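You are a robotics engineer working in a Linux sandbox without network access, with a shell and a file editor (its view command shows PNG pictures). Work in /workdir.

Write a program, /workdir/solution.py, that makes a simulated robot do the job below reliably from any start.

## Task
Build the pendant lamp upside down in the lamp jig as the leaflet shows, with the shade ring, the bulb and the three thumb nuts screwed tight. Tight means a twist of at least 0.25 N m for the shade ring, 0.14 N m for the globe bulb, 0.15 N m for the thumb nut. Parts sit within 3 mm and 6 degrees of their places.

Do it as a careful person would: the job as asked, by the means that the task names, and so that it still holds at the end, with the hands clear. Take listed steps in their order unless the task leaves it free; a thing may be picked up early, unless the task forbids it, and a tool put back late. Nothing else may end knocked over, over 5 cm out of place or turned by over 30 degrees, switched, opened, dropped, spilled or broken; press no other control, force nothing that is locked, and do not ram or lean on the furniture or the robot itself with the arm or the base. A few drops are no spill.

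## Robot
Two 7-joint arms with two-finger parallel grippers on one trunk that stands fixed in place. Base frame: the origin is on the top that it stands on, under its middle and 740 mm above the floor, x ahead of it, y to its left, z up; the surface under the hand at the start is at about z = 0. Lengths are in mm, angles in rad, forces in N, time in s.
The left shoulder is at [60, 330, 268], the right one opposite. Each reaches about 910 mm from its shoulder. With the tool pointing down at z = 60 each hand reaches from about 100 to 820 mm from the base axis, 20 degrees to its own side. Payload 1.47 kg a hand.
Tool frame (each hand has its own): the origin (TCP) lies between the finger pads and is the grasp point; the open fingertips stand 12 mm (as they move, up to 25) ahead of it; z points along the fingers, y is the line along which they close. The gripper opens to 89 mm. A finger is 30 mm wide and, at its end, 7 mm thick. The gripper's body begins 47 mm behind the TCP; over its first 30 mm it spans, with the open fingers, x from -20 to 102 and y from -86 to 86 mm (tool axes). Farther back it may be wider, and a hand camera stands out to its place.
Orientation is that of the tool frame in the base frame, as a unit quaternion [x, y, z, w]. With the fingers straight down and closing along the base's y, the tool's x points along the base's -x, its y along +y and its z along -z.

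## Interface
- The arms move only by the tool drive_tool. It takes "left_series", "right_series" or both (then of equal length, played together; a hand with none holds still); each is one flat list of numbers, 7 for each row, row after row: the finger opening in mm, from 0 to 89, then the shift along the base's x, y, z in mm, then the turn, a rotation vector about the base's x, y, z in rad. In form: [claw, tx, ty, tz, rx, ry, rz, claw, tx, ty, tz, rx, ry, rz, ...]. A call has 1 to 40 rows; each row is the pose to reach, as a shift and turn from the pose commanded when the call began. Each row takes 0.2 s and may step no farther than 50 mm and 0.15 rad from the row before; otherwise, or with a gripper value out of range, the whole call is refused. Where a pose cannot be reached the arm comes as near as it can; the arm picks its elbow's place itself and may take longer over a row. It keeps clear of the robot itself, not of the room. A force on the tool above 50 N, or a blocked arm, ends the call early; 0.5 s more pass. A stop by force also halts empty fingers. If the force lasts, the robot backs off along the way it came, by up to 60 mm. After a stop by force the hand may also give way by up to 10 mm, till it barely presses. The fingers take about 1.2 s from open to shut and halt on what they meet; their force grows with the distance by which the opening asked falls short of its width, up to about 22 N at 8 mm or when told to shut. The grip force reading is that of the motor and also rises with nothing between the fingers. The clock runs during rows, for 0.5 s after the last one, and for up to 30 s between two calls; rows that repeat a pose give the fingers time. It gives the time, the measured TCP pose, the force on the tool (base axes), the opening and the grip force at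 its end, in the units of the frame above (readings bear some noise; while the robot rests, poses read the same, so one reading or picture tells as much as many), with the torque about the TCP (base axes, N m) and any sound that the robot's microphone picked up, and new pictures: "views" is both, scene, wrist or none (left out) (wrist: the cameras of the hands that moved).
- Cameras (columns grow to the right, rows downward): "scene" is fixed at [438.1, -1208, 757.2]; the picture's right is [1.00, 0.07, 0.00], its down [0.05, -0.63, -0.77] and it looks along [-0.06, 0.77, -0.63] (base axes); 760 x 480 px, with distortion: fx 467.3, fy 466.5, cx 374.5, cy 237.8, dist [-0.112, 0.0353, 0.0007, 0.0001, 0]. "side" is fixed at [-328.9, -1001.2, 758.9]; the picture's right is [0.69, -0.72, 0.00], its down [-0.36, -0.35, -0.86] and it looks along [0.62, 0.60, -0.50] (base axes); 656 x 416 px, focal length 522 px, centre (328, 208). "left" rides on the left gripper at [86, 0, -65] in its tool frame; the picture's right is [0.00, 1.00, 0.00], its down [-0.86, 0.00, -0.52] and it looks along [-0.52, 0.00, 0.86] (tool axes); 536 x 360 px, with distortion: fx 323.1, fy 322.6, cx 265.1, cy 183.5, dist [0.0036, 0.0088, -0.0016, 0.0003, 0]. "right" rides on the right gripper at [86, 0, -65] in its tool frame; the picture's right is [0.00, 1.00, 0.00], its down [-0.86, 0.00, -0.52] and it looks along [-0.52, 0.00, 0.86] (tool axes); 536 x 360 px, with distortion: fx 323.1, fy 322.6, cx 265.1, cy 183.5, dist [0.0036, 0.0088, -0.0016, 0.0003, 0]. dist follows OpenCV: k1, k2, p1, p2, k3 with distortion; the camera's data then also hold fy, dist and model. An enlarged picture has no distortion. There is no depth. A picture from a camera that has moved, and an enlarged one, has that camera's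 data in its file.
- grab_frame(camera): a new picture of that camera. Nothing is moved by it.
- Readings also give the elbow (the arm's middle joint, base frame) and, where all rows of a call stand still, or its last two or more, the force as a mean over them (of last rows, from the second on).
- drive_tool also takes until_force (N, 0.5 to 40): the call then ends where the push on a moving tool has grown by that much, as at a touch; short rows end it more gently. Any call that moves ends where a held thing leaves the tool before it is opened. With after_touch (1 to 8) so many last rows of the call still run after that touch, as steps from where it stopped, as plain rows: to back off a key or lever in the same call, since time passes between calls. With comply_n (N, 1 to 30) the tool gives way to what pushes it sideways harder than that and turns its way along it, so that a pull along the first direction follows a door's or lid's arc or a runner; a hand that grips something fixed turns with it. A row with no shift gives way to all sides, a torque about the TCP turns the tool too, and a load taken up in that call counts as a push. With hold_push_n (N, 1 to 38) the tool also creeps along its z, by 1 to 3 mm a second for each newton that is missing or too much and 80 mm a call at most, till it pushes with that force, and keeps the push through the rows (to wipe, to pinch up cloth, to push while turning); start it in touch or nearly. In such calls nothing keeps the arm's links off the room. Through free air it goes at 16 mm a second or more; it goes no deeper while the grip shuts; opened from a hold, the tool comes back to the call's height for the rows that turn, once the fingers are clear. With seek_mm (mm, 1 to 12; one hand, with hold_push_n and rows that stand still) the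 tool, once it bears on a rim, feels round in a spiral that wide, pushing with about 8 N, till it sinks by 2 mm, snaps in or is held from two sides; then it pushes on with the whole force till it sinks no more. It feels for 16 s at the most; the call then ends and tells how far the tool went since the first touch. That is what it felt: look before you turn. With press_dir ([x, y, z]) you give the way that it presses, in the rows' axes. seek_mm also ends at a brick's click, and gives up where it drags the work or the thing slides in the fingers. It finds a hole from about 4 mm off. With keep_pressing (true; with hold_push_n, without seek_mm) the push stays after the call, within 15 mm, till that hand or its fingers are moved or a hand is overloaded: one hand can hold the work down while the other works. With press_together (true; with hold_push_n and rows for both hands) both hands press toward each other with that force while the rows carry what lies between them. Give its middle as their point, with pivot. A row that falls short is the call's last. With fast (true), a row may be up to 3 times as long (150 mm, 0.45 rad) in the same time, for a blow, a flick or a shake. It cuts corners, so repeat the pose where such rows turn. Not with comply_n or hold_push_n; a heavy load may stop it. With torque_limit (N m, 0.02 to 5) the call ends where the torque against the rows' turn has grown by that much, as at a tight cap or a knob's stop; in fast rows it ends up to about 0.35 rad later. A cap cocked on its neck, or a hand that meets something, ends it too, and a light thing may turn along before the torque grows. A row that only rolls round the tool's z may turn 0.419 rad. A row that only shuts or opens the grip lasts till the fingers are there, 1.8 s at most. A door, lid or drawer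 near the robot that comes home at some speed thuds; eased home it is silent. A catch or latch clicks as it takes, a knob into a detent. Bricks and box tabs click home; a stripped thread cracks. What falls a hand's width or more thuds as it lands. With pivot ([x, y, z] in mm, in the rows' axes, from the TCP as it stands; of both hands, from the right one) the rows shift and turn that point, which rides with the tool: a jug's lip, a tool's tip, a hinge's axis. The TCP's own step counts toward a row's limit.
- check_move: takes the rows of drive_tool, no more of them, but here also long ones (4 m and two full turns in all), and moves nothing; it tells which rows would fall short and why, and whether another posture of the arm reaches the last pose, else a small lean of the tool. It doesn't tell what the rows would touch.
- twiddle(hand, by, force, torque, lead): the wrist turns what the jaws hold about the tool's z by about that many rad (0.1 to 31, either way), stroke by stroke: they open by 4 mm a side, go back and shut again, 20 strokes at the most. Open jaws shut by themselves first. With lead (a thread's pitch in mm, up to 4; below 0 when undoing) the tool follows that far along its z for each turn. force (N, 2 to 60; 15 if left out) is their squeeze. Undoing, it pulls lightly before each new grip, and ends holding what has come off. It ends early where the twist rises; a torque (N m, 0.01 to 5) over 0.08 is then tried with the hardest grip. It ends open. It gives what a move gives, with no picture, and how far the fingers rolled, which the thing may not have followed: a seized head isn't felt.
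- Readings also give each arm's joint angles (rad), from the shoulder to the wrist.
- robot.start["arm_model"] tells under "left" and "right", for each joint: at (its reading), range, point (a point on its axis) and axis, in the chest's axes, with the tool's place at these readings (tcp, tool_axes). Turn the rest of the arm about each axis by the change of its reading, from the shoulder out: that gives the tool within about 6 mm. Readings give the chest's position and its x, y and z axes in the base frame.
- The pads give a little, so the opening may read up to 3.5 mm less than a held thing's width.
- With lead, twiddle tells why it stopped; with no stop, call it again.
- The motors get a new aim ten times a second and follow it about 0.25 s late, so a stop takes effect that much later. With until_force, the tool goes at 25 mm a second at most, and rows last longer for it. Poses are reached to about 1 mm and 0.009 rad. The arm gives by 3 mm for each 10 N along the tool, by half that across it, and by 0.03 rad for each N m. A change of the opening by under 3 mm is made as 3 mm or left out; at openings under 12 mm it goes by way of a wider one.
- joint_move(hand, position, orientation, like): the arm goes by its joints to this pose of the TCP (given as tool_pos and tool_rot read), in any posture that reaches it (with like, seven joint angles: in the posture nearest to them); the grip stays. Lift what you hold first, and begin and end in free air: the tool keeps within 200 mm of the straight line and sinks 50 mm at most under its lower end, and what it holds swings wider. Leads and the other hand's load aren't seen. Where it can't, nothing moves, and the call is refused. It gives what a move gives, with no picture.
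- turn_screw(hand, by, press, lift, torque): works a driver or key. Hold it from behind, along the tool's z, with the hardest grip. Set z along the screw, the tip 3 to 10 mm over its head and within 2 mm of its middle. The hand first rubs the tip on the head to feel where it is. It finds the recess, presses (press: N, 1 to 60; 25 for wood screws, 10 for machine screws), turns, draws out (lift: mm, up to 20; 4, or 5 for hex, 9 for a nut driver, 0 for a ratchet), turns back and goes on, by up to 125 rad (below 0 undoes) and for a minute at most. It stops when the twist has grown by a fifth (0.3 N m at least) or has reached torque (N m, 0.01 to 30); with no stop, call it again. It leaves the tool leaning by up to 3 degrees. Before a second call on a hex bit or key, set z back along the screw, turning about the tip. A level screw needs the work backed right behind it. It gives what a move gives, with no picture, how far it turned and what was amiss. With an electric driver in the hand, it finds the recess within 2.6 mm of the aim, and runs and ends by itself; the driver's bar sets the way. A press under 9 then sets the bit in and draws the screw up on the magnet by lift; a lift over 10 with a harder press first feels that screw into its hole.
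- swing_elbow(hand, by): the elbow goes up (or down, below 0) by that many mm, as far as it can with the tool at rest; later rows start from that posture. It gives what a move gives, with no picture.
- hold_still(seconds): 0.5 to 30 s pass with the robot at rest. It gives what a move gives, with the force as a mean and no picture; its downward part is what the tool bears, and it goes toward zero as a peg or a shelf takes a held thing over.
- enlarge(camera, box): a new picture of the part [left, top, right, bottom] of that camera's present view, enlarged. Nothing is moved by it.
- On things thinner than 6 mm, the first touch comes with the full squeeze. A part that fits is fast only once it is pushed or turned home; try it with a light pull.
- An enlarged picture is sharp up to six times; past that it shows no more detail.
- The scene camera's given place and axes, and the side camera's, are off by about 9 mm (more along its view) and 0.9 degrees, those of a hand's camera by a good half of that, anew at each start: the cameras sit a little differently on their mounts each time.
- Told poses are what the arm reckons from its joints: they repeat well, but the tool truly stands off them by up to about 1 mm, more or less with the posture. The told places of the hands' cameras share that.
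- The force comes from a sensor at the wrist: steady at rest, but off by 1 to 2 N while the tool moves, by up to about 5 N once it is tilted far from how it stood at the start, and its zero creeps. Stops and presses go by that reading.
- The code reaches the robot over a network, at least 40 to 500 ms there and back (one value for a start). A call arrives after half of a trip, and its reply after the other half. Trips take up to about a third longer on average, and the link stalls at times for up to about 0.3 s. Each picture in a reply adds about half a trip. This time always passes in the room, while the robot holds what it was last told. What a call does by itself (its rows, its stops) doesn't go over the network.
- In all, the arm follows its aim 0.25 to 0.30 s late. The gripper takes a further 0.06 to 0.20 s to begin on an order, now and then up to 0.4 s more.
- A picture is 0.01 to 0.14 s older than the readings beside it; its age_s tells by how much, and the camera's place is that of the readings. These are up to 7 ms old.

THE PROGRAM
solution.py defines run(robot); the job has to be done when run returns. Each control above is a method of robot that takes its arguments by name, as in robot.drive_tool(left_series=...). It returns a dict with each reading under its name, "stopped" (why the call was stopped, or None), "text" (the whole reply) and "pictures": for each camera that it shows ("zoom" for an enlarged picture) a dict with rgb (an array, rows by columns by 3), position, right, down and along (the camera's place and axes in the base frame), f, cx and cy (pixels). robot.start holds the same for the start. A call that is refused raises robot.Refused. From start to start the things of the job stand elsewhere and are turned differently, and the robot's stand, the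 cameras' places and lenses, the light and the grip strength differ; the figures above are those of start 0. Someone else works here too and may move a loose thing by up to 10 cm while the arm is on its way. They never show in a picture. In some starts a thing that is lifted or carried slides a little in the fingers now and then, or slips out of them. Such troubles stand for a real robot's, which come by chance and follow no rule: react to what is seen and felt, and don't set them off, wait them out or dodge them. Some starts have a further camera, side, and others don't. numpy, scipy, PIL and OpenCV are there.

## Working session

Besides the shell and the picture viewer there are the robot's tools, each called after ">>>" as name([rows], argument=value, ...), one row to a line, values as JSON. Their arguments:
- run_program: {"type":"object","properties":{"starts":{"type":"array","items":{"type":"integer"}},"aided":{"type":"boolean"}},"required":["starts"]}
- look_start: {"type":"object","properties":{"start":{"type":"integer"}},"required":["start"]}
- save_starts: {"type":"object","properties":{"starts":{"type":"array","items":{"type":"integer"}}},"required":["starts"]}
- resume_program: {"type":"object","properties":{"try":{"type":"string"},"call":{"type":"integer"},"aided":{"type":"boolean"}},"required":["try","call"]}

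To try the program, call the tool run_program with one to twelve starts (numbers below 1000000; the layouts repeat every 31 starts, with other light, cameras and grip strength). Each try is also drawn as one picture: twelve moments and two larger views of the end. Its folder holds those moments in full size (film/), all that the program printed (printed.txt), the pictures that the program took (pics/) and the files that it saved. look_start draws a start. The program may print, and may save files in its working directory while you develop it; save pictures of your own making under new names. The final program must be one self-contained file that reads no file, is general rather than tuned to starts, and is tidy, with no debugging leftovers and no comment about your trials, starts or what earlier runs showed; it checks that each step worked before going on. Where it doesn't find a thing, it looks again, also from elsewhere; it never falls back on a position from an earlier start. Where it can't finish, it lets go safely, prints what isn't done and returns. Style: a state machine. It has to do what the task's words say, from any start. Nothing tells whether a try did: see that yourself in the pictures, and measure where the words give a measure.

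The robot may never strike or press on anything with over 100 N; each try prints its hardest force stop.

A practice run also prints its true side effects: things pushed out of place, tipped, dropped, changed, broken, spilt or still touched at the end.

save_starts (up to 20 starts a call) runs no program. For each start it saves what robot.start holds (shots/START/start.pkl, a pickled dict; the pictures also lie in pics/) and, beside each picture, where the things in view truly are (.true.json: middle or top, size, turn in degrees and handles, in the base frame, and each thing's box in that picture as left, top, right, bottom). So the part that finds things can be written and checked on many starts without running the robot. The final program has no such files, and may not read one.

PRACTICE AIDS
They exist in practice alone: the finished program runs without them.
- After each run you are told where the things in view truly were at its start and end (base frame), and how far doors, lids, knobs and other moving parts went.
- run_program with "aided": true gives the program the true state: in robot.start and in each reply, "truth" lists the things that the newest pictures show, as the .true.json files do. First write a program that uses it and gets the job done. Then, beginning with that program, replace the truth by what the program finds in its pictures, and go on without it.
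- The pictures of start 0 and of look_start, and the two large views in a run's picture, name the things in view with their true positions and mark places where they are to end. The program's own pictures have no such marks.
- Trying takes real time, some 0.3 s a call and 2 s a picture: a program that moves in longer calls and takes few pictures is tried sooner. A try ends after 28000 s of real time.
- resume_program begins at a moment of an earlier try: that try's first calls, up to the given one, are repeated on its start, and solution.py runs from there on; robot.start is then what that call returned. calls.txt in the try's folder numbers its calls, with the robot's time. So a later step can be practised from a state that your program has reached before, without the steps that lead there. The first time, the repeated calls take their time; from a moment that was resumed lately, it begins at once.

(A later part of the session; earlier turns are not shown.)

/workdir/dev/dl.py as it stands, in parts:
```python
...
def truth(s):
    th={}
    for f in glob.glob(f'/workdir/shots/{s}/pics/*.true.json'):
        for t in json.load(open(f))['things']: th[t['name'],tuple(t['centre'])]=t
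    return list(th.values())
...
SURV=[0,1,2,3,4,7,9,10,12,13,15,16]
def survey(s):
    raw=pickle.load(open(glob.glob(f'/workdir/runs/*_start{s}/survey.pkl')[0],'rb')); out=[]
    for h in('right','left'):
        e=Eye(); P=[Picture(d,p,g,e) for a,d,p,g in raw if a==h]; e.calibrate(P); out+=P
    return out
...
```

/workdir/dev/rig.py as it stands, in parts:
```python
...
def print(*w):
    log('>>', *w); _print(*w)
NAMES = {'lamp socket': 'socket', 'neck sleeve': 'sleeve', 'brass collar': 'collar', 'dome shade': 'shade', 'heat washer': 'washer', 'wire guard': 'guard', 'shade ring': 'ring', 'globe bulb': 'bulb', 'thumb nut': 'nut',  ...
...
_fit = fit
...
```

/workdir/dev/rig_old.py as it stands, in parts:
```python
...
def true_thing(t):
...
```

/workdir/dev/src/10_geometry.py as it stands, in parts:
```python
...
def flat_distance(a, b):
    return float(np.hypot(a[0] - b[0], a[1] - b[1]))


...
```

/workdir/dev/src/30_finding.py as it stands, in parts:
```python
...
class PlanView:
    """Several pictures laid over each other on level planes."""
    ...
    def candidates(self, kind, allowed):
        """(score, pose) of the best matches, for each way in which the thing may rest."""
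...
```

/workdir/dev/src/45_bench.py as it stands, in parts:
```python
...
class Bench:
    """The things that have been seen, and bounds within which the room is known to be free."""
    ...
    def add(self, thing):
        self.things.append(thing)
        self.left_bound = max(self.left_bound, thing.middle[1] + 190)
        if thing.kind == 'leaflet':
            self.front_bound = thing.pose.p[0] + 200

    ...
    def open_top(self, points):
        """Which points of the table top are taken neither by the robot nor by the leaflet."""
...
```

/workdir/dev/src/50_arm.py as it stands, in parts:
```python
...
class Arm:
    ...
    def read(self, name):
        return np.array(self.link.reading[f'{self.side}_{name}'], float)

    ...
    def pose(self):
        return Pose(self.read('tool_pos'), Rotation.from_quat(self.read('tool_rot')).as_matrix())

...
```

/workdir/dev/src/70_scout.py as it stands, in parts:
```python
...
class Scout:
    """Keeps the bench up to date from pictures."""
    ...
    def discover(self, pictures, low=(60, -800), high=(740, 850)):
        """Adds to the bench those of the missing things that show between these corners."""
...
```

```bash
cd /workdir && cat dev/src/50_arm.py dev/src/25_mount.py
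```

```text
# ---------------------------------------------------------------------------
# One arm: readings, straight moves, planned travel
# ---------------------------------------------------------------------------

YAWS = around(24)
TOUCH, HOVER = 4.0, 80.0


class Trouble(Exception):
    """A step did not work as planned."""


class Approach(NamedTuple):
    """A goal for the tool, the pose from which it is driven to, and the posture there."""
    cost: float
    goal: Pose
    hover: Pose
    joints: np.ndarray


class Link:
    """The robot, with its newest readings."""

    def __init__(self, robot):
        self.robot, self.reading = robot, dict(robot.start)

    def call(self, control, **arguments):
        try:
            reply = getattr(self.robot, control)(**arguments)
        except self.robot.Refused as refusal:
            return {'stopped': f'refused: {refusal}'}
        if 'left_tool_pos' in reply:
            self.reading = reply
        return reply


class Arm:
    def __init__(self, link, side, bench):
        self.link, self.side, self.bench, self.eye = link, side, bench, Eye()
        chest = Pose(link.reading['chest position'], np.array(link.reading['chest axes']).T)
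        self.chain = Chain(link.reading['arm_model'][side], chest)
        bench.shoulders.append(self.chain.shoulder)
        self.opening = min(89.0, self.gap)
        self.other = self.load = self.grasp = None
        self.parked, self.barred, self.known_postures = False, [], {}

    def read(self, name):
        return np.array(self.link.reading[f'{self.side}_{name}'], float)

    @property
    def pose(self):
        return Pose(self.read('tool_pos'), Rotation.from_quat(self.read('tool_rot')).as_matrix())

    @property
    def joints(self):
        return self.read('joint angles')

    @property
    def gap(self):
        return float(self.read('finger_gap'))

    def look(self):
        reply = self.link.call('grab_frame', camera=self.side)
        self.expect(reply.get('stopped'))
        return Picture(reply['pictures'][self.side], self.pose.p, self.gap, self.eye)

    # -- straight moves

    def expect(self, stopped):
        """Raises unless the call ran to its end."""
        if stopped:
            raise Trouble(stopped)

    def act(self, control, **arguments):
        """Makes a call that moves this arm; gives why it was stopped, if it was."""
        self.parked = False
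        stopped = self.link.call(control, **arguments)['stopped']
        if self.load is not None:
            self.load.pose = self.pose * self.grasp
        return stopped

    def play(self, rows, **options):
        """Plays rows of (shift, turn vector) at the present opening."""
        series = [float(value) for shift, spin in rows for value in (self.opening, *shift, *spin)]
        return self.act('drive_tool', **{self.side + '_series': series}, **options)

    def shift(self, by, spin=(0, 0, 0), step=40.0, rest=0, **options):
        by, spin = np.array(by, float), np.array(spin, float)
        count = int(np.clip(np.ceil(max(np.linalg.norm(by) / step, np.linalg.norm(spin) / 0.14)), 1, 40 - rest))
        shares = np.minimum(np.arange(1, count + rest + 1) / count, 1)
        return self.play([(by * share, spin * share) for share in shares], **options)

    def drive(self, goal, **options):
        return self.shift(goal.p - self.pose.p, turn_vector(goal.R @ self.pose.R.T), **options)

    def settle(self, goal):
        """Drives to the goal and takes up what the arm misses it by."""
        for _ in range(3):
            self.expect(self.drive(goal, step=20))
            if np.linalg.norm(goal.p - self.pose.p) + 60 * np.linalg.norm(turn_vector(goal.R @ self.pose.R.T)) < 0.6:
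                break

    def feel(self, goal, direction, step):
        """Creeps along the line to the goal till something bears on the tool; gives how far short it ended."""
        unloaded, short = self.read('force'), (goal.p - self.pose.p) @ direction
        for _ in range(20):
            remainder, before = max(short - 12 * step, 0), short
            stopped = self.drive(goal.shifted(-direction * remainder), step=step, until_force=TOUCH)
            if stopped and 'as much as was asked' not in stopped:
                raise Trouble(stopped)
            short = (goal.p - self.pose.p) @ direction
            if before - short < 0.8 or not (stopped or remainder) or (unloaded - self.read('force')) @ direction > 2.2:
                break
        return short

    def set_opening(self, opening):
        opening = float(np.clip(opening, 0, 89))
        if abs(opening - self.gap) > 2 or abs(opening - self.opening) > 2:
            self.opening = opening
            self.shift((0, 0, 0), rest=1)

    def take(self, thing):
        self.load, self.grasp = thing, self.pose.inverse() * thing.pose

    def holds(self):
        return self.load is not None and self.gap > self.opening + 3.5

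    def let_go(self, opening):
        """Opens the fingers and draws them back from what they held."""
        self.load = None
        self.set_opening(opening)
        if self.pose.p[2] < 290:
            self.expect(self.shift(-HOVER * self.pose.axis, step=20))

    # -- clearance

    def balls(self):
        """The balls of the hand, and the corners of its load."""
        if self.load is None:
            return hand_balls(self.gap)
        hull = self.grasp(self.load.shape.hull)
        return np.vstack([hand_balls(self.gap), np.column_stack([hull, np.zeros(len(hull))])])

    def bulk(self, q, balls):
        """Centres and radii of the balls of the links and, after them, of the hand, in these postures."""
        place, frame, _, _ = self.chain.forward(q)
        links, radii = self.chain.link_balls(q)
        return np.hstack([links, balls[:, :3] @ frame.transpose(0, 2, 1) + place[:, None]]), np.append(radii, balls[:, 3])

    def arm_room(self, q, balls, ignore=(), mind_other=False):
        """Least clearance, in each posture, of the links from things and of the whole arm from walls and robot."""
        centres, radii = self.bulk(q, balls[(balls[:, 3] > 8) | (balls[:, 3] == 0)])
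        free = np.min([self.bench.wall_distance(centres), mast_distance(centres),
                       column_distance(centres, self.other.chain.shoulder)], 0)
        links, wrist = centres[:, :LINK_BALLS], LINK_BALLS - 3
        free[:, wrist:] = np.minimum(free[:, wrist:], column_distance(centres[:, wrist:], self.chain.shoulder))
        free[:, :LINK_BALLS] = np.min([free[:, :LINK_BALLS], self.bench.distance(links, ignore), links[..., 2]], 0)
        if mind_other:
            far, far_radii = self.other.bulk(self.other.joints, self.other.balls())
            free = np.minimum(free, (np.linalg.norm(centres[:, :, None] - far[0], axis=-1) - far_radii).min(2))
        return (free - radii).min(1)

    def hand_room(self, goal, hover, openings, ignore):
        """Least clearance of the hand at the goal, on its way back or up from there, and above the hover."""
        balls = np.vstack([hand_balls(opening) for opening in openings])
        centres, radii = goal(balls[:, :3]), balls[:, 3]
        if (centres[:, 2] - radii - 8 * (radii > 8)).min() < -1.5:
            return -np.inf
        ways = np.array([-goal.axis * d for d in (0, 12, 28, 48, 70)] + [Z * 20, Z * 45]
                        + [hover.p - goal.p + Z * d for d in (0, 25, 50, 75, 100)])
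        return (self.bench.distance(centres + ways[:, None], ignore, 64.0) - radii - 4 * (radii > 8)).min()

    # -- postures

    def postures(self, goal, ignore=()):
        """(cost, joints) of the postures that reach the goal, best first."""
        key = (*np.round(goal.p / 4), *np.round(goal.axis * 40))
        if key not in self.known_postures:
            self.known_postures[key] = self.chain.postures(goal.p, goal.R)
        if not len(self.known_postures[key]):
            return []
        q = self.chain.rolled(self.known_postures[key], goal.R)
        free, slack = self.arm_room(q, hand_balls(60), ignore), self.chain.slack(q)
        cost = (0.5 * q[:, 2] ** 2 + 0.05 * np.abs(q - self.joints).sum(1) + np.maximum(0, 40 - free) / 20
                + 6 * np.maximum(0, 0.45 - slack[:, 6]) + 6 * np.maximum(0, 0.25 - slack[:, :6].min(1))
                + 4 * np.maximum(0, 1.3 - q[:, 3]) + 3 * np.clip(0.35 - q[:, 5], 0, 0.5))
        usable = (free > 0) & (slack.min(1) > 0.08) & (q[:, 3] > 0.5)
        return [(cost[k], q[k]) for k in np.argsort(cost) if usable[k]]

    def follow(self, q, goal):
        """The joints that a straight move from q to the goal would end in, or None."""
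        place, frame, _, _ = self.chain.forward(q)
        spin = turn_vector(goal.R @ frame[0].T)
        count = int(max(1, np.linalg.norm(goal.p - place[0]) / 50, np.linalg.norm(spin) / 0.2))
        q = np.atleast_2d(q)
        for share in np.arange(1, count + 1) / count:
            q, arrived = self.chain.solve(q, place[0] + (goal.p - place[0]) * share, turn(spin * share) @ frame[0],
                                          list(range(7)), rounds=8)
            if not arrived[0] or self.chain.slack(q).min() < -0.02 or q[0, 3] < 0.42:
                return None
        return q[0]

    def is_barred(self, goal):
        return any(np.linalg.norm(goal.p - bar.p) < 5 and np.allclose(goal.R, bar.R, atol=0.4) and goal.axis @ bar.axis > 0.99
                   for bar in self.barred)

    def approaches(self, goals, back=0.0, up=0.0, openings=(), ignore=(), enough=24):
        """Yields the ways to these (cost, goal), best first, each from a hover that far back or up."""
        rated = []
        for cost, goal in goals:
            hover = goal.shifted(up * Z - back * goal.axis)
            room = self.hand_room(goal, hover, openings, ignore) if openings else 99
            if room > 0.5 and not self.is_barred(goal):
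                rated.append((cost + max(0, 14 - room) / 4, goal, hover))
        rated.sort(key=lambda way: way[0])
        for first in range(0, len(rated), enough):
            ways = [(cost + more, goal, hover, q) for cost, goal, hover in rated[first:first + enough]
                    for more, q in self.postures(goal, ignore)[:2]]
            for cost, goal, hover, q in sorted(ways, key=lambda way: way[0]):
                q = self.follow(q, hover)
                if q is not None and self.arm_room(q, hand_balls(60), ignore)[0] > 0:
                    yield Approach(cost, goal, hover, q)

    # -- travel

    def clearances(self, q):
        """In each posture: the room of hand and load among the things, and that of the arm in the room."""
        balls = self.balls()
        centres, radii = self.bulk(q, balls)
        centres, radii = centres[:, LINK_BALLS:], radii[LINK_BALLS:]
        room = (np.minimum(self.bench.distance(centres, [self.load]), centres[..., 2]) - radii).min(1)
        return room, self.arm_room(q, balls, [self.load], mind_other=True)

    def can_swing(self, start, end):
        """Whether a move by the joints stays near the straight line, clear of all, and the shade about level."""
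        shares = np.linspace(0, 1, int(4 + np.abs(end - start).max() / 0.04))[:, None]
        q = start + (end - start) * shares
        place, frame, _, _ = self.chain.forward(q)
        if np.linalg.norm(place - place[0] - (place[-1] - place[0]) * shares, axis=1).max() > 190:
            return False
        if place[:, 2].min() < place[[0, -1], 2].min() - 45:
            return False
        if self.load is not None and self.load.kind == 'shade' and (frame @ self.grasp.axis)[:, 2].min() < np.cos(0.4):
            return False
        room, free = self.clearances(q)
        return room.min() > 20 and free.min() > min(10, free[0] - 3, max(free[-1] - 3, 0))

    def ascent(self, pose, q, aside=0 * Z):
        """The poses and joints on a way aside and then straight up, for as far as it is free."""
        corner = pose.shifted(aside)
        poses = [pose.shifted(d * unit(aside)) for d in np.arange(0, np.linalg.norm(aside), 15)]
        first, joints = len(poses), []
        poses += [corner.shifted(Z * d) for d in np.arange(0, max(420 - corner.p[2], 1), 15)]
        for pose in poses:
            q = self.follow(q, pose) if joints else q
            if q is None:
                break
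            joints.append(q)
        room, free = self.clearances(np.array(joints))
        blocked = (room < min(3, room[0] - 1.5)) | (free < min(0, free[0] - 3))
        return list(zip(poses, joints))[first:blocked.argmax() if blocked.any() else None]

    def waypoints(self, *poses):
        """Postures high up, in front of the shoulder and toward these poses, by way of which a swing may go."""
        shoulder, found = self.chain.shoulder * (X + Y), []
        for pose, place in product(poses, [shoulder + 400 * X, *(pose.p * (X + Y) for pose in poses)]):
            reach = np.clip(flat_distance(place, shoulder), 330, 520)
            q = self.chain.postures(shoulder + reach * unit(place - shoulder) + 350 * Z, pose.R)
            found += list(self.chain.rolled(q, pose.R)) if len(q) else []
        return sorted((q for q in found if self.chain.slack(q).min() > 0.08), key=lambda q: abs(q[2]) + abs(q[4]) / 2)[:24]

    def route(self, goal, q):
        """The lowest way to the goal: (straight legs, postures to swing to, the pose that those end in)."""
        def stage(stages, height):
            return next((stage for stage in stages if stage[0].p[2] >= height), stages[-1])

        def ways_up(asides):
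            return [stages for stages in (self.ascent(self.pose, self.joints, aside) for aside in asides) if stages]

        descent, ascents = self.ascent(goal, q), ways_up(np.outer((0, 45, 90), -self.pose.axis))
        if all(stages[-1][0].p[2] < 240 for stages in ascents):
            ascents += sorted(ways_up(60 * heading(around(8))), key=lambda stages: -len(stages))[:3]
        for stages in ascents:
            for height in np.arange(min(stages[0][0].p[2], goal.p[2]), 420, 15):
                (up, start), (over, end) = stage(stages, height), stage(descent, height)
                if self.can_swing(start, end):
                    return [stages[0][0], up], [end], over
        waypoints = self.waypoints(self.pose, goal)
        for stages, height in product(ascents, (260, 340, 420)):
            (up, start), (over, end) = stage(stages, height), stage(descent, height)
            firsts = [way for way in waypoints if self.can_swing(start, way)][:6]
            lasts = [way for way in waypoints if firsts and self.can_swing(way, end)][:6]
            for first, last in sorted(product(firsts, lasts), key=lambda pair: pair[0] is not pair[1]):
                if first is last or self.can_swing(first, last):
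                    return [stages[0][0], up], [first, end] if first is last else [first, last, end], over
        return None

    def swing_to(self, pose, q):
        return self.act('joint_move', hand=self.side, position=pose.p.tolist(), like=q.tolist(),
                        orientation=Rotation.from_matrix(pose.R).as_quat().tolist())

    def travel(self, approach):
        """Brings the tool to the approach's hover; False if there is no way."""
        route = self.route(approach.hover, approach.joints)
        if route is None:
            return False
        legs, stops, over = route
        for leg in legs:
            if np.linalg.norm(leg.p - self.pose.p) > 3:
                self.expect(self.drive(leg))
        for stop in stops:
            place, frame, _, _ = self.chain.forward(stop)
            stopped = self.swing_to(over if stop is stops[-1] else Pose(place[0], frame[0]), stop)
            if stopped and stopped.startswith('refused'):
                return False
            self.expect(stopped)
        if over.p[2] > approach.hover.p[2] + 2:
            self.expect(self.drive(approach.hover))
        return np.linalg.norm(self.pose.p - approach.hover.p) < 6

    def go(self, approaches):
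        """Travels to the first of the approaches that can be got to."""
        for approach in islice(approaches, 8):
            if self.travel(approach):
                return approach
        raise Trouble(f'the {self.side} hand finds no way')

    def go_above(self, place):
        return self.go(self.approaches([(0, tool_down(place, yaw)) for yaw in YAWS]))

    def look_around(self, place):
        """Four pictures from above the place, a quarter turn apart."""
        self.set_opening(89)
        self.go_above(place)
        q, pose, pictures = self.joints, self.pose, []
        sense = self.chain.forward(q)[3][0, 6, 2]
        for roll in np.array([-2.36, -0.79, 0.79, 2.36]) * (1 if q[6] < 0 else -1):
            self.expect(self.swing_to(pose.turned(turn(Z * (roll - q[6]) * sense)), np.append(q[:6], roll)))
            pictures.append(self.look())
        return pictures

    def park(self):
        """Out of the other arm's way, as far to its own side as the room allows."""
        if not self.parked:
            shoulder = self.chain.shoulder
            places = [shoulder * (X + Y) + 400 * heading(b * np.sign(shoulder[1])) + 370 * Z for b in (1.0, 0.55, 0.05)]
            self.go(self.approaches([(3 * k, tool_down(place, yaw)) for k, place in enumerate(places) for yaw in YAWS]))
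            self.parked = True


# ---------------------------------------------------------------------------
# Where a hand's camera truly sits, from the outline of its own fingers
# ---------------------------------------------------------------------------

FINGER_LINES = [((15.5, 2.8, 10.37), (15.5, 6.3, 10.37), 5, Z), ((15.5, 7.31, 8.37), (15.5, 7.31, -2.63), 14, Y),
                ((7.68, 14.14, -9), (7.68, 14.14, -26), 28, Y), ((12, -0.06, 10.97), (-11, -0.06, 10.97), 20, Z),
                ((-14.54, -0.06, 6), (-14.54, -0.06, -18), 28, -X)]


def camera_mount(pictures):
    """The camera's pose in the tool frame, from several pictures taken with the fingers wide open."""
    lens, rows = pictures[0], []
    for side, (start, end, count, outward) in product((1, -1), FINGER_LINES):
        line = np.linspace(start, end, count) + Y * lens.opening / 2
        rows += [np.array([point, unit(line[-1] - line[0]), outward]) * (1, side, 1) for point in line]
    points, tangents, outwards = np.transpose(rows, (1, 0, 2))
    grey = cv2.GaussianBlur(np.mean([p.rgb.mean(2) for p in pictures], 0).astype(np.float32), (0, 0), 0.7)

    def mount(x):
        return Pose(NOMINAL_MOUNT.p + 5 * x[:3], turn(0.008 * x[3:6]) @ NOMINAL_MOUNT.R)

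    def pixels(x, places=points):
        return lens.project(places, mount(x))

    def normals(x):
        across = unit(pixels(x, points + 0.1 * tangents) - pixels(x))[:, ::-1] * (1, -1)
        return across * np.sign((across * (pixels(x, points + 0.1 * outwards) - pixels(x))).sum(1, keepdims=True))

    def slopes(x, reach):
        offsets = np.arange(-reach, reach + 0.01, 0.25)
        lines = pixels(x)[:, None] + offsets[:, None] * normals(x)[:, None]
        return offsets, np.gradient(sample(grey, lines), axis=1) * lens.contains(lines, 3)

    x = np.zeros(7)
    offsets, slope = slopes(x, 45)
    moves = np.column_stack([((pixels(way) - pixels(x)) * normals(x)).sum(1) for way in np.eye(7)])
    tries = np.random.default_rng(0).standard_normal((20000, 7))
    index = np.clip((tries @ moves.T - offsets[0]) * 4, 0, len(offsets) - 1).astype(int)
    x = tries[ndimage.gaussian_filter1d(np.tanh(slope), 6, axis=1)[np.arange(len(points)), index].sum(1).argmax()]
    for reach in (6, 4, 3, 3):
        offsets, slope = slopes(x, reach)
        weights = np.maximum(slope - 0.6 * slope.max(1, keepdims=True), 0) + 1e-9
        across, clear = normals(x), (slope.max(1) > 0.8) & lens.contains(pixels(x), 5)
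        found = pixels(x) + across * (weights @ offsets / weights.sum(1))[:, None]
        x = least_squares(lambda x: np.append((((pixels(x) - found) * across).sum(1) + 0.3 * x[6])[clear] / 0.2, x),
                          x, loss='soft_l1').x
    return mount(x)


class Eye:
    """What is known of a hand's camera."""

    def __init__(self):
        self.mount, self.table = NOMINAL_MOUNT, None

    def calibrate(self, pictures):
        self.mount = camera_mount(pictures)
        self.table = np.median(np.vstack([p.tones[p.unhidden > 0][::11] for p in pictures]), 0)
```

```bash
cd /workdir && cat > /tmp/q.py <<'EOF'
exec(open('/workdir/dev/dl.py').read())
s=int(sys.argv[1]); P=survey(s); T=truth(s); b=Bench(); b.shoulders=[np.array([60,330,268.]),np.array([60,-330,268.])]; sc=Scout(b,None)
_f=fit_resting; _fit=fit; last=[0]
def fit(t,*a):
    r=_fit(t,*a); last[0]=r[2]; return r
def fit_resting(t,p,o,*a):
    t0=time.time(); m=t.middle; q=_f(t,p,o,*a); print('  ',t.kind,m.round(),round(np.degrees(t.pose.tilt)),round(q,2),'n',last[0],round(time.time()-t0,1)); return q
_c=PlanView.candidates
def cand(s,k,a):
    t0=time.time(); r=_c(s,k,a); print(k,round(time.time()-t0,1),[(round(float(x[0]),2),round(np.degrees(x[1].tilt))) for x in r[:14]]); return r
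PlanView.candidates=cand
sc.discover(P); print([(x['name'],x['centre']) for x in T if x['name']=='lamp socket'])
EOF
python3 /tmp/q.py 4 | cut -c1-260; sed -n 60,263p dev/src/10_geometry.py
```

```text
leaflet 1.9 [(0.86, 0), (0.62, 0), (0.48, 0), (0.35, 0), (0.35, 0), (0.34, 0), (0.3, 0), (0.21, 0), (0.21, 0), (0.21, 0), (0.21, 0), (0.2, 0), (0.2, 0), (0.2, 0)]
   leaflet [719. 258.  97.] 0 0.55 n 414 0.1
shade 1.8 [(0.53, 0), (0.34, 0), (0.29, 0), (0.22, 0), (0.22, 0), (0.22, 0), (0.22, 0), (0.22, 0), (0.22, 0), (0.22, 0), (0.22, 0), (0.21, 0), (0.21, 0), (0.21, 0)]
   shade [422. 695.  47.] 0 0.63 n 505 0.2
guard 1.2 [(0.66, 0), (0.35, 0), (0.35, 0), (0.33, 0), (0.27, 0), (0.27, 0), (0.27, 0), (0.26, 0), (0.25, 0), (0.25, 0), (0.24, 0), (0.24, 0), (0.24, 0), (0.23, 0)]
   guard [ 437. -200.   34.] 0 0.46 n 2926 0.8
block 0.6 [(0.64, 0), (0.49, 0), (0.39, 0), (0.27, 0), (0.26, 0), (0.25, 0), (0.25, 0), (0.25, 0), (0.24, 0), (0.23, 0), (0.23, 0), (0.22, 0), (0.22, 0), (0.21, 0)]
   block [484.  92.  19.] 0 0.5 n 360 0.1
jig 0.4 [(0.87, 0), (0.51, 0), (0.5, 0), (0.5, 0), (0.25, 0), (0.24, 0), (0.24, 0), (0.24, 0), (0.23, 0), (0.22, 0), (0.2, 0), (0.2, 0), (0.2, 0), (0.19, 0)]
   jig [404. 270.  22.] 0 0.66 n 492 0.1
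bulb 1.1 [(0.8, 79), (0.64, 79), (0.58, 79), (0.53, 79), (0.52, 79), (0.51, 79), (0.5, 79), (0.49, 79), (0.48, 79), (0.48, 79), (0.47, 79), (0.45, 79), (0.42, 79), (0.41, 79)]
   bulb [250. 226.  21.] 78 0.62 n 500 0.1
sleeve 0.1 [(0.73, 0), (0.32, 0), (0.2, 0), (0.2, 0), (0.2, 0), (0.19, 0), (0.17, 0), (0.17, 0), (0.16, 0), (0.16, 0), (0.16, 0), (0.16, 0), (0.15, 0), (0.15, 0)]
   sleeve [249. 482.  16.] 0 0.59 n 1144 0.2
collar 0.1 [(0.79, 0), (0.16, 0), (0.15, 0), (0.15, 0), (0.15, 0), (0.15, 0), (0.12, 0)]
   collar [152. 258.   6.] 0 0.67 n 1120 0.2
ring 0.1 [(0.86, 0), (0.28, 0), (0.25, 0), (0.23, 0), (0.22, 0), (0.22, 0), (0.2, 0), (0.19, 0), (0.18, 0), (0.17, 0), (0.16, 0), (0.16, 0), (0.16, 0), (0.16, 0)]
   ring [518. 270.   7.] 0 0.68 n 1112 0.2
socket 10.2 [(0.49, 95), (0.46, 47), (0.43, 95), (0.41, 47), (0.41, 95), (0.39, 95), (0.38, 95), (0.37, 95), (0.37, 47), (0.36, 95), (0.35, 95), (0.35, 60), (0.35, 60), (0.35, 95)]
   socket [560. 782.  22.] 95 0.51 n 40 0.3
   socket [166.  76.  22.] 98 0.25 n 1568 2.8
washer 0.3 [(0.9, 0), (0.67, 0)]
   washer [419. 408.  17.] 0 0.61 n 1217 0.3
rest 1.2 [(0.27, 0), (0.25, 0), (0.25, 0), (0.24, 0), (0.23, 0), (0.23, 0), (0.22, 0), (0.22, 0), (0.2, 0), (0.19, 0), (0.19, 0), (0.18, 0), (0.16, 0), (0.16, 0)]
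   rest [ 72. 224.   8.] 0 0.11 n 714 0.2
   rest [490. 846.   8.] 0 0.0 n 714 0.0
   rest [382. 118.   8.] 0 0.06 n 691 0.2
   rest [  60. -224.    8.] 0 0.08 n 738 0.2
   rest [420. 408.   8.] 0 0.6 n 610 0.2
nut 0.1 [(0.87, 0), (0.81, 0), (0.81, 0), (0.48, 0), (0.47, 0), (0.45, 0), (0.4, 0), (0.4, 0), (0.4, 0), (0.38, 0), (0.37, 0), (0.27, 0), (0.27, 0), (0.25, 0)]
   nut [344. 278.   8.] 0 0.64 n 458 0.1
nut 0.0 [(0.87, 0), (0.81, 0), (0.81, 0), (0.48, 0), (0.47, 0), (0.45, 0), (0.4, 0), (0.4, 0), (0.4, 0), (0.38, 0), (0.37, 0), (0.27, 0), (0.27, 0), (0.25, 0)]
   nut [340. 216.   8.] 0 0.64 n 442 0.1
nut 0.0 [(0.87, 0), (0.81, 0), (0.81, 0), (0.48, 0), (0.47, 0), (0.45, 0), (0.4, 0), (0.4, 0), (0.4, 0), (0.38, 0), (0.37, 0), (0.27, 0), (0.27, 0), (0.25, 0)]
   nut [552.  94.   8.] 0 0.65 n 428 0.1
[('lamp socket', [166.0, 77.0, 51.0])]
    def __init__(self, p=(0, 0, 0), R=np.eye(3)):
        self.p, self.R = np.array(p, float), np.array(R, float)

    def __mul__(self, other):
        return Pose(self.R @ other.p + self.p, self.R @ other.R)

    def __call__(self, points):
        return np.asarray(points, float) @ self.R.T + self.p

    def inverse(self):
        return Pose(-self.R.T @ self.p, self.R.T)

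    def shifted(self, by):
        return Pose(self.p + by, self.R)

    def turned(self, rotation, about=None):
        about = self.p if about is None else about
        return Pose(about + rotation @ (self.p - about), rotation @ self.R)

    @property
    def axis(self):
        return self.R[:, 2]

    @property
    def yaw(self):
        return float(np.arctan2(self.R[1, 0], self.R[0, 0]))

    @property
    def tilt(self):
        return angle_between(self.axis, Z)


def upright(p, yaw=0.0):
    return Pose(p, turn(Z * yaw))


def tool_down(p, yaw):
    return Pose(p, turn(Z * yaw) @ DOWN)


# ---------------------------------------------------------------------------
# Solids: each gives a signed distance and the edges that an eye may see
# ---------------------------------------------------------------------------

NOTHING = np.zeros((0, 3))


def around(count):
    return np.linspace(0, 2 * np.pi, count, endpoint=False)


class Lathe:
    """A solid of revolution about z. Rims are (r, z) circles that show; walls are chains whose outlines show."""

    def __init__(self, profile, rims=(), walls=(), at=(0, 0, 0), opaque=True):
        profile, self.rims, self.at = np.array(profile, float), rims, np.array(at, float)
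        self.walls = [pair for chain in walls for pair in zip(chain, chain[1:])]
        self.bulky, self.opaque, self.cell = True, opaque, 0.25
        self.low, self.high = np.array([0.0, profile[:, 1].min() - 4]), profile.max(0) + 4
        mask = np.zeros(np.ceil((self.high - self.low) / self.cell).astype(int)[::-1] + 1, np.uint8)
        cv2.fillPoly(mask, [np.round((profile - self.low) / self.cell * 16).astype(np.int32)], 1, shift=4)
        outside, inside = (cv2.distanceTransform(m, cv2.DIST_L2, 5) for m in (1 - mask, mask))
        self.grid = (outside - np.maximum(inside - 1, 0)) * self.cell
        spokes = heading(around(8 + int(self.high[0] / 8)))
        corners = cv2.approxPolyDP(cv2.convexHull(profile.astype(np.float32)), 1.5, True)[:, 0]
        self.hull = np.vstack([r * spokes + z * Z for r, z in corners if r > 0.25 * (self.high[0] - 4)]) + self.at

    def distance(self, points):
        points = points - self.at
        rz = np.stack([np.hypot(points[..., 0], points[..., 1]), points[..., 2]], -1)
        near = np.clip(rz, self.low, self.high)
        index = np.round((near - self.low) / self.cell).astype(int)
        return self.grid[index[..., 1], index[..., 0]] + np.linalg.norm(rz - near, axis=-1)

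    def edges(self, eye):
        eye = eye - self.at
        points, tangents = [NOTHING], [NOTHING]
        for r, z in self.rims:
            angles = around(int(np.clip(3 * r, 24, 120)))
            points.append(r * heading(angles) + z * Z)
            tangents.append(heading(angles + np.pi / 2))
        reach, bearing = np.hypot(eye[0], eye[1]), np.arctan2(eye[1], eye[0])
        for (r0, z0), (r1, z1) in self.walls:
            dr, dz = r1 - r0, z1 - z0
            cosine = (r0 + dr * (eye[2] - z0) / dz) / max(reach, 1e-6)
            if abs(cosine) < 1:
                count = max(1, int(np.hypot(dr, dz) / 1.5))
                t = (np.arange(count)[:, None] + 0.5) / count
                for out in heading(bearing + np.arccos(cosine) * np.array([1, -1])):
                    points.append((r0 + t * dr) * out + (z0 + t * dz) * Z)
                    tangents.append(np.tile(unit(dr * out + dz * Z), (count, 1)))
        return np.vstack(points) + self.at, np.vstack(tangents)


class Ball:
    bulky = opaque = True

    def __init__(self, at, radius):
        self.at, self.radius = np.array(at, float), radius
        self.hull = self.at + radius * unit([d for d in np.array(list(np.ndindex(3, 3, 3))) - 1 if d.any()])

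    def distance(self, points):
        return np.linalg.norm(points - self.at, axis=-1) - self.radius

    def edges(self, eye):
        sight, sine = unit(eye - self.at), self.radius / np.linalg.norm(eye - self.at)
        ring = heading(around(80)) @ swing(Z, sight).T
        return self.at + self.radius * (sine * sight + np.sqrt(1 - sine ** 2) * ring), np.cross(sight, ring)


class Slab:
    """A box; shows is 'all', 'top' (the edges of its upper face) or None. One that is not solid is a slot."""

    def __init__(self, low, high, shows=None, pose=Pose(), solid=True):
        self.low, self.high = np.minimum(low, high).astype(float), np.maximum(low, high).astype(float)
        self.shows, self.pose, self.bulky, self.opaque = shows, pose, solid, solid
        self.hull = pose(self.low + (self.high - self.low) * np.array(list(np.ndindex(2, 2, 2))))

    def distance(self, points):
        d = np.abs((points - self.pose.p) @ self.pose.R - (self.low + self.high) / 2) - (self.high - self.low) / 2
        return np.linalg.norm(np.maximum(d, 0), axis=-1) + np.minimum(d.max(-1), 0)

    def edges(self, eye):
        points, tangents = [NOTHING], [NOTHING]
        size = self.high - self.low
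        for axis in range(3) if self.shows else ():
            count = int(np.clip(size[axis] / 1.5, 2, 30))
            for corner in np.ndindex(2, 2, 2):
                if not corner[axis] and (self.shows == 'all' or corner[2]):
                    steps = np.outer((np.arange(count) + 0.75) / (count + 0.5), np.eye(3)[axis])
                    points.append(self.low + size * (corner + steps))
                    tangents.append(np.tile(np.eye(3)[axis], (count, 1)))
        return self.pose(np.vstack(points)), np.vstack(tangents) @ self.pose.R.T


class Plate:
    """A convex outline of (x, z) corners, that thick along y, with a round hole (z, radius) through it."""
    bulky = opaque = True

    def __init__(self, corners, thickness, hole):
        self.corners, self.half, self.hole = np.array(corners, float) @ [X, Z], thickness / 2, hole
        self.ends = np.roll(self.corners, -1, 0)
        self.normals = unit(np.cross(Y, self.corners - self.ends))
        self.hull = np.vstack([self.corners + side * self.half * Y for side in (1, -1)])

    def distance(self, points):
        outline = (points @ self.normals.T - (self.corners * self.normals).sum(1)).max(-1)
        hole = self.hole[1] - np.hypot(points[..., 0], points[..., 2] - self.hole[0])
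        return np.max([outline, hole, np.abs(points[..., 1]) - self.half], 0)

    def edges(self, eye):
        ring, lines = heading(around(30))[:, [0, 2, 1]], []
        points = [self.hole[1] * ring + self.hole[0] * Z + side * self.half * Y for side in (1, -1)]
        tangents = [np.cross(Y, ring)] * 2
        for a, b in zip(self.corners, self.ends):
            lines += [(a + side * self.half * Y, b + side * self.half * Y) for side in (1, -1)] + [(a - self.half * Y, a + self.half * Y)]
        for a, b in lines:
            count = int(np.linalg.norm(b - a) / 1.3)
            points.append(np.linspace(a, b, count + 2)[1:-1])
            tangents.append(np.tile(unit(b - a), (count, 1)))
        return np.vstack(points), np.vstack(tangents)


class Wire:
    """A thin rod through these points; it shows, but hides nothing."""
    bulky = opaque = False
    hull = NOTHING

    def __init__(self, points, radius):
        self.points, self.tangents, self.radius = (points[1:] + points[:-1]) / 2, unit(np.diff(points, axis=0)), radius

    def edges(self, eye):
        aside = self.radius * unit(np.cross(self.tangents, eye - self.points))
        return np.vstack([self.points + aside, self.points - aside]), np.vstack([self.tangents] * 2)


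class Shape:
    """Several solids; the hands keep off them by a further margin."""

    def __init__(self, *solids, margin=0.0):
        self.solids, self.margin = solids, margin
        self.hull = np.vstack([solid.hull for solid in solids])
        self.middle = (self.hull.min(0) + self.hull.max(0)) / 2
        self.extent = np.linalg.norm(self.hull - self.middle, axis=1).max() + 2

    def distance(self, points, to_sight=False):
        return np.min([solid.distance(points) for solid in self.solids
                       if (solid.opaque if to_sight else solid.bulky)], 0) - self.margin * (not to_sight)

    def edges(self, eye):
        points, tangents = zip(*(solid.edges(eye) for solid in self.solids))
        return np.vstack(points), np.vstack(tangents)


class Thing:
    def __init__(self, kind, pose, shape=None):
        self.kind, self.pose, self.shape = kind, pose, shape or SHAPES[kind]

    @property
    def middle(self):
        return self.pose(self.shape.middle)

    def distance(self, points, to_sight=False):
        return self.shape.distance((points - self.pose.p) @ self.pose.R, to_sight)
```

```bash
cd /workdir && cat dev/dl.py | head -60 && cat > /tmp/q2.py <<'EOF'
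exec(open('/workdir/dev/dl.py').read())
for s in SURV:
    P=survey(s); T=truth(s); b=Bench(); b.shoulders=[np.array([60,330,268.]),np.array([60,-330,268.])]
    for x in T:
        if NAMES.get(x['name'])=='leaflet': b.add(true_thing(x))
    so=[x for x in T if x['name']=='lamp socket'][0]
    view=PlanView(P,(60,-800),(740,850)); allowed=b.open_top(view.points)
    jy={4:270,26:320}.get(s%31,-130)
    allowed&=(np.abs(view.points[...,1]-jy)<620)&(view.points[...,0]<685)
    c=view.candidates('socket',allowed); print(s,'tilt',so['tilt'],so['centre'])
    for tl in (0,95,60,47):
        cc=[(sc,p) for sc,p in c if abs(np.degrees(p.tilt)-tl)<1][:4]
        print('    ',tl,[(round(float(sc),2),int(flat_distance(p((0,0,51)),so['centre']))) for sc,p in cc],flush=True)
EOF
python3 /tmp/q2.py
```

```text
import pickle,time,json,glob,sys,os
from PIL import Image
for _f in sorted(glob.glob('/workdir/dev/src/*.py')): exec(compile(open(_f).read(),_f,'exec'))
np.set_printoptions(precision=2,suppress=True,linewidth=200)
def mount_of(c): return Pose(NOMINAL_MOUNT.p+c[:3],turn(c[3:6])@NOMINAL_MOUNT.R)
CAL=pickle.load(open('/workdir/dev/cal007.pkl','rb'))
def loadpic(png,mount=None):
    d=json.load(open(png[:-4]+'.json')); d['rgb']=np.array(Image.open(png).convert('RGB'))
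    if mount is None: return Picture(d)
    told=Picture(d).camera
    return Picture(d,(told*NOMINAL_MOUNT.inverse()).p,mount,88.8)
def ortho(pic,c,half,cell):
    g=np.arange(-half,half+1e-6,cell); P=np.stack(np.broadcast_arrays(c[0]-g[:,None],c[1]-g[None,:],c[2]),-1)
    return sample(pic.rgb,pic.project(P))
def sheet(ims,cols,out='/workdir/pics/m.png'):
    h=max(i.shape[0] for i in ims);w=max(i.shape[1] for i in ims)
    W=np.zeros((h*((len(ims)+cols-1)//cols),w*min(cols,len(ims)),3),np.uint8)
    for k,i in enumerate(ims):
        if i.ndim==2: i=np.dstack([i]*3)
        W[k//cols*h:k//cols*h+i.shape[0],k%cols*w:k%cols*w+i.shape[1]]=np.clip(i,0,255)
    Image.fromarray(W).save(out)
def truth(s):
    th={}
    for f in glob.glob(f'/workdir/shots/{s}/pics/*.true.json'):
        for t in json.load(open(f))['things']: th[t['name'],tuple(t['centre'])]=t
    return list(th.values())
def saved(run):
    S=pickle.load(open(glob.glob(f'/workdir/runs/{run}*/saved.pkl')[0],'rb')); out={}
    for n in S:
        p=Picture.__new__(Picture); p.__dict__.update(S[n]); p.camera=Pose(*S[n]['camera']); p.tool=S[n]['tool'] and Pose(*S[n]['tool']); out[n]=p; p.fingers=[Thing('fingers',p.tool,Shape(*finger_solids(p.opening)))] if p.tool else []; p.__dict__.pop('tones',None)
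    return out
def overlay(pic,pts,k=2,box=None,col=(0,255,0),im=None):
    if im is None: im=cv2.resize(pic.rgb,None,fx=k,fy=k,interpolation=cv2.INTER_CUBIC)
    for u,v in (pic.project(pts)+0.5)*k-0.5:
        if 0<=u<im.shape[1] and 0<=v<im.shape[0]: cv2.circle(im,(int(round(u)),int(round(v))),1 if k>2 else 0,col,-1)
    return im
def show(pic,things,others=(),k=3,gain=1.3,crop=True,pad=12):
    im=cv2.resize(np.clip(pic.rgb*float(gain),0,255).astype(np.uint8),None,fx=k,fy=k,interpolation=cv2.INTER_CUBIC); al=[]
    for t in things:
        e,_=t.shape.edges(t.pose.inverse()(pic.camera.p)); e=t.pose(e); e=e[pic.sees(e,[*things,*others])]; al.append(e); overlay(pic,e,k,im=im)
    al=np.vstack(al)
    if crop and len(al):
        uv=pic.project(al); a=np.maximum(uv.min(0)-pad,0).astype(int); b=(uv.max(0)+pad).astype(int); im=im[a[1]*k:b[1]*k,a[0]*k:b[0]*k]
    return im[::-1,::-1]
SURV=[0,1,2,3,4,7,9,10,12,13,15,16]
def survey(s):
    raw=pickle.load(open(glob.glob(f'/workdir/runs/*_start{s}/survey.pkl')[0],'rb')); out=[]
    for h in('right','left'):
        e=Eye(); P=[Picture(d,p,g,e) for a,d,p,g in raw if a==h]; e.calibrate(P); out+=P
    return out
def DEBUG(*a): pass
_r=open('/workdir/dev/rig_old.py').read(); exec(_r[_r.index('NAMES ='):_r.index('def setup')])
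def true_things(s): return [true_thing(t) for t in truth(s) if t['name'] in NAMES]
class Rec:
    """Pictures of a logged run."""
    def __init__(s,run):
        s.dir=glob.glob(f'/workdir/runs/{run}')[0]; s.r=pickle.load(open(s.dir+'/rec.pkl','rb')); s.eyes={}
        for h,(m,t) in s.r['eyes'].items(): e=s.eyes[h]=Eye(); e.mount=Pose(*m); e.table=t
        s.files=dict(zip(s.r['pics'],[f for f in sorted(glob.glob(s.dir+'/pics/*.png'),key=lambda f:int(os.path.basename(f).split('_')[0])) if '/000_' not in f]))
    def pic(s,n):
0 tilt 0 [387.0, -407.0, 51.0]
     0 [(0.38, 1), (0.24, 691), (0.24, 332), (0.23, 656)]
     95 [(0.37, 238), (0.33, 1), (0.32, 330), (0.3, 230)]
     60 [(0.32, 16), (0.28, 234), (0.24, 327), (0.23, 342)]
     47 [(0.32, 1), (0.23, 328), (0.22, 692), (0.22, 341)]
1 tilt 0 [502.0, -183.0, 51.0]
     0 [(0.32, 1), (0.22, 104), (0.22, 286), (0.21, 104)]
     95 [(0.37, 1), (0.34, 286), (0.31, 292), (0.29, 281)]
     60 [(0.3, 10), (0.29, 13), (0.28, 20), (0.28, 293)]
     47 [(0.29, 10), (0.25, 22), (0.23, 291), (0.23, 281)]
2 tilt 0 [512.0, -194.0, 51.0]
     0 [(0.3, 0), (0.25, 200), (0.24, 94), (0.24, 495)]
     95 [(0.37, 251), (0.35, 0), (0.32, 230), (0.31, 203)]
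     60 [(0.34, 8), (0.27, 19), (0.27, 202), (0.27, 201)]
     47 [(0.3, 6), (0.26, 204), (0.26, 201), (0.24, 23)]
3 tilt 0 [346.0, -406.0, 51.0]
     0 [(0.35, 0), (0.28, 749), (0.23, 428), (0.22, 328)]
     95 [(0.38, 182), (0.31, 190), (0.31, 422), (0.31, 334)]
     60 [(0.3, 182), (0.3, 20), (0.3, 13), (0.29, 4)]
     47 [(0.33, 4), (0.28, 421), (0.27, 740), (0.25, 716)]
4 tilt 0 [166.0, 77.0, 51.0]
     0 [(0.33, 1), (0.31, 667), (0.3, 636), (0.29, 612)]
     95 [(0.49, 807), (0.43, 644), (0.41, 1), (0.39, 701)]
     60 [(0.35, 630), (0.35, 621), (0.33, 6), (0.32, 751)]
     47 [(0.46, 632), (0.41, 614), (0.37, 783), (0.34, 674)]
7 tilt 0 [353.0, -376.0, 51.0]
     0 [(0.37, 2), (0.27, 426), (0.21, 318), (0.21, 631)]
     95 [(0.37, 176), (0.31, 179), (0.29, 431), (0.29, 0)]
     60 [(0.31, 16), (0.31, 172), (0.3, 1), (0.26, 433)]
     47 [(0.33, 3), (0.25, 434), (0.24, 172), (0.21, 321)]
9 tilt 55 [555.0, -184.0, 31.0]
     0 [(0.25, 134), (0.23, 21), (0.2, 461), (0.18, 441)]
     95 [(0.35, 332), (0.32, 17), (0.31, 131), (0.31, 37)]
     60 [(0.35, 7), (0.31, 34), (0.27, 126), (0.26, 325)]
     47 [(0.33, 9), (0.31, 32), (0.22, 128), (0.22, 136)]
10 tilt 94 [527.0, -205.0, 23.0]
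     0 [(0.26, 23), (0.23, 258), (0.22, 81), (0.21, 491)]
     95 [(0.37, 250), (0.35, 24), (0.35, 8), (0.34, 46)]
     60 [(0.32, 16), (0.28, 252), (0.28, 263), (0.23, 35)]
     47 [(0.31, 17), (0.27, 261), (0.21, 80), (0.2, 37)]
12 tilt 0 [257.0, -343.0, 51.0]
     0 [(0.35, 1), (0.27, 265), (0.2, 373), (0.2, 366)]
     95 [(0.38, 122), (0.35, 1), (0.33, 266), (0.31, 98)]
     60 [(0.33, 17), (0.32, 117), (0.26, 19), (0.26, 93)]
     47 [(0.31, 2), (0.28, 114), (0.24, 273), (0.24, 264)]
13 tilt 46 [566.0, -278.0, 36.0]
     0 [(0.25, 514), (0.24, 95), (0.21, 82), (0.2, 18)]
     95 [(0.38, 151), (0.36, 10), (0.33, 36), (0.3, 173)]
     60 [(0.4, 3), (0.27, 156), (0.25, 35), (0.24, 179)]
     47 [(0.36, 4), (0.26, 31), (0.22, 157), (0.22, 520)]
15 tilt 95 [556.0, -132.0, 24.0]
     0 [(0.25, 240), (0.23, 24), (0.23, 78), (0.2, 88)]
     95 [(0.38, 360), (0.37, 40), (0.33, 25), (0.32, 349)]
     60 [(0.29, 16), (0.29, 42), (0.29, 6), (0.28, 38)]
     47 [(0.32, 36), (0.28, 18), (0.24, 241), (0.21, 68)]
16 tilt 0 [199.0, -172.0, 51.0]
     0 [(0.33, 3), (0.23, 328), (0.2, 622), (0.19, 304)]
     95 [(0.39, 1), (0.35, 192), (0.3, 177), (0.3, 185)]
     60 [(0.33, 7), (0.26, 189), (0.22, 288), (0.22, 315)]
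     47 [(0.34, 3), (0.2, 327), (0.2, 289), (0.19, 317)]
```

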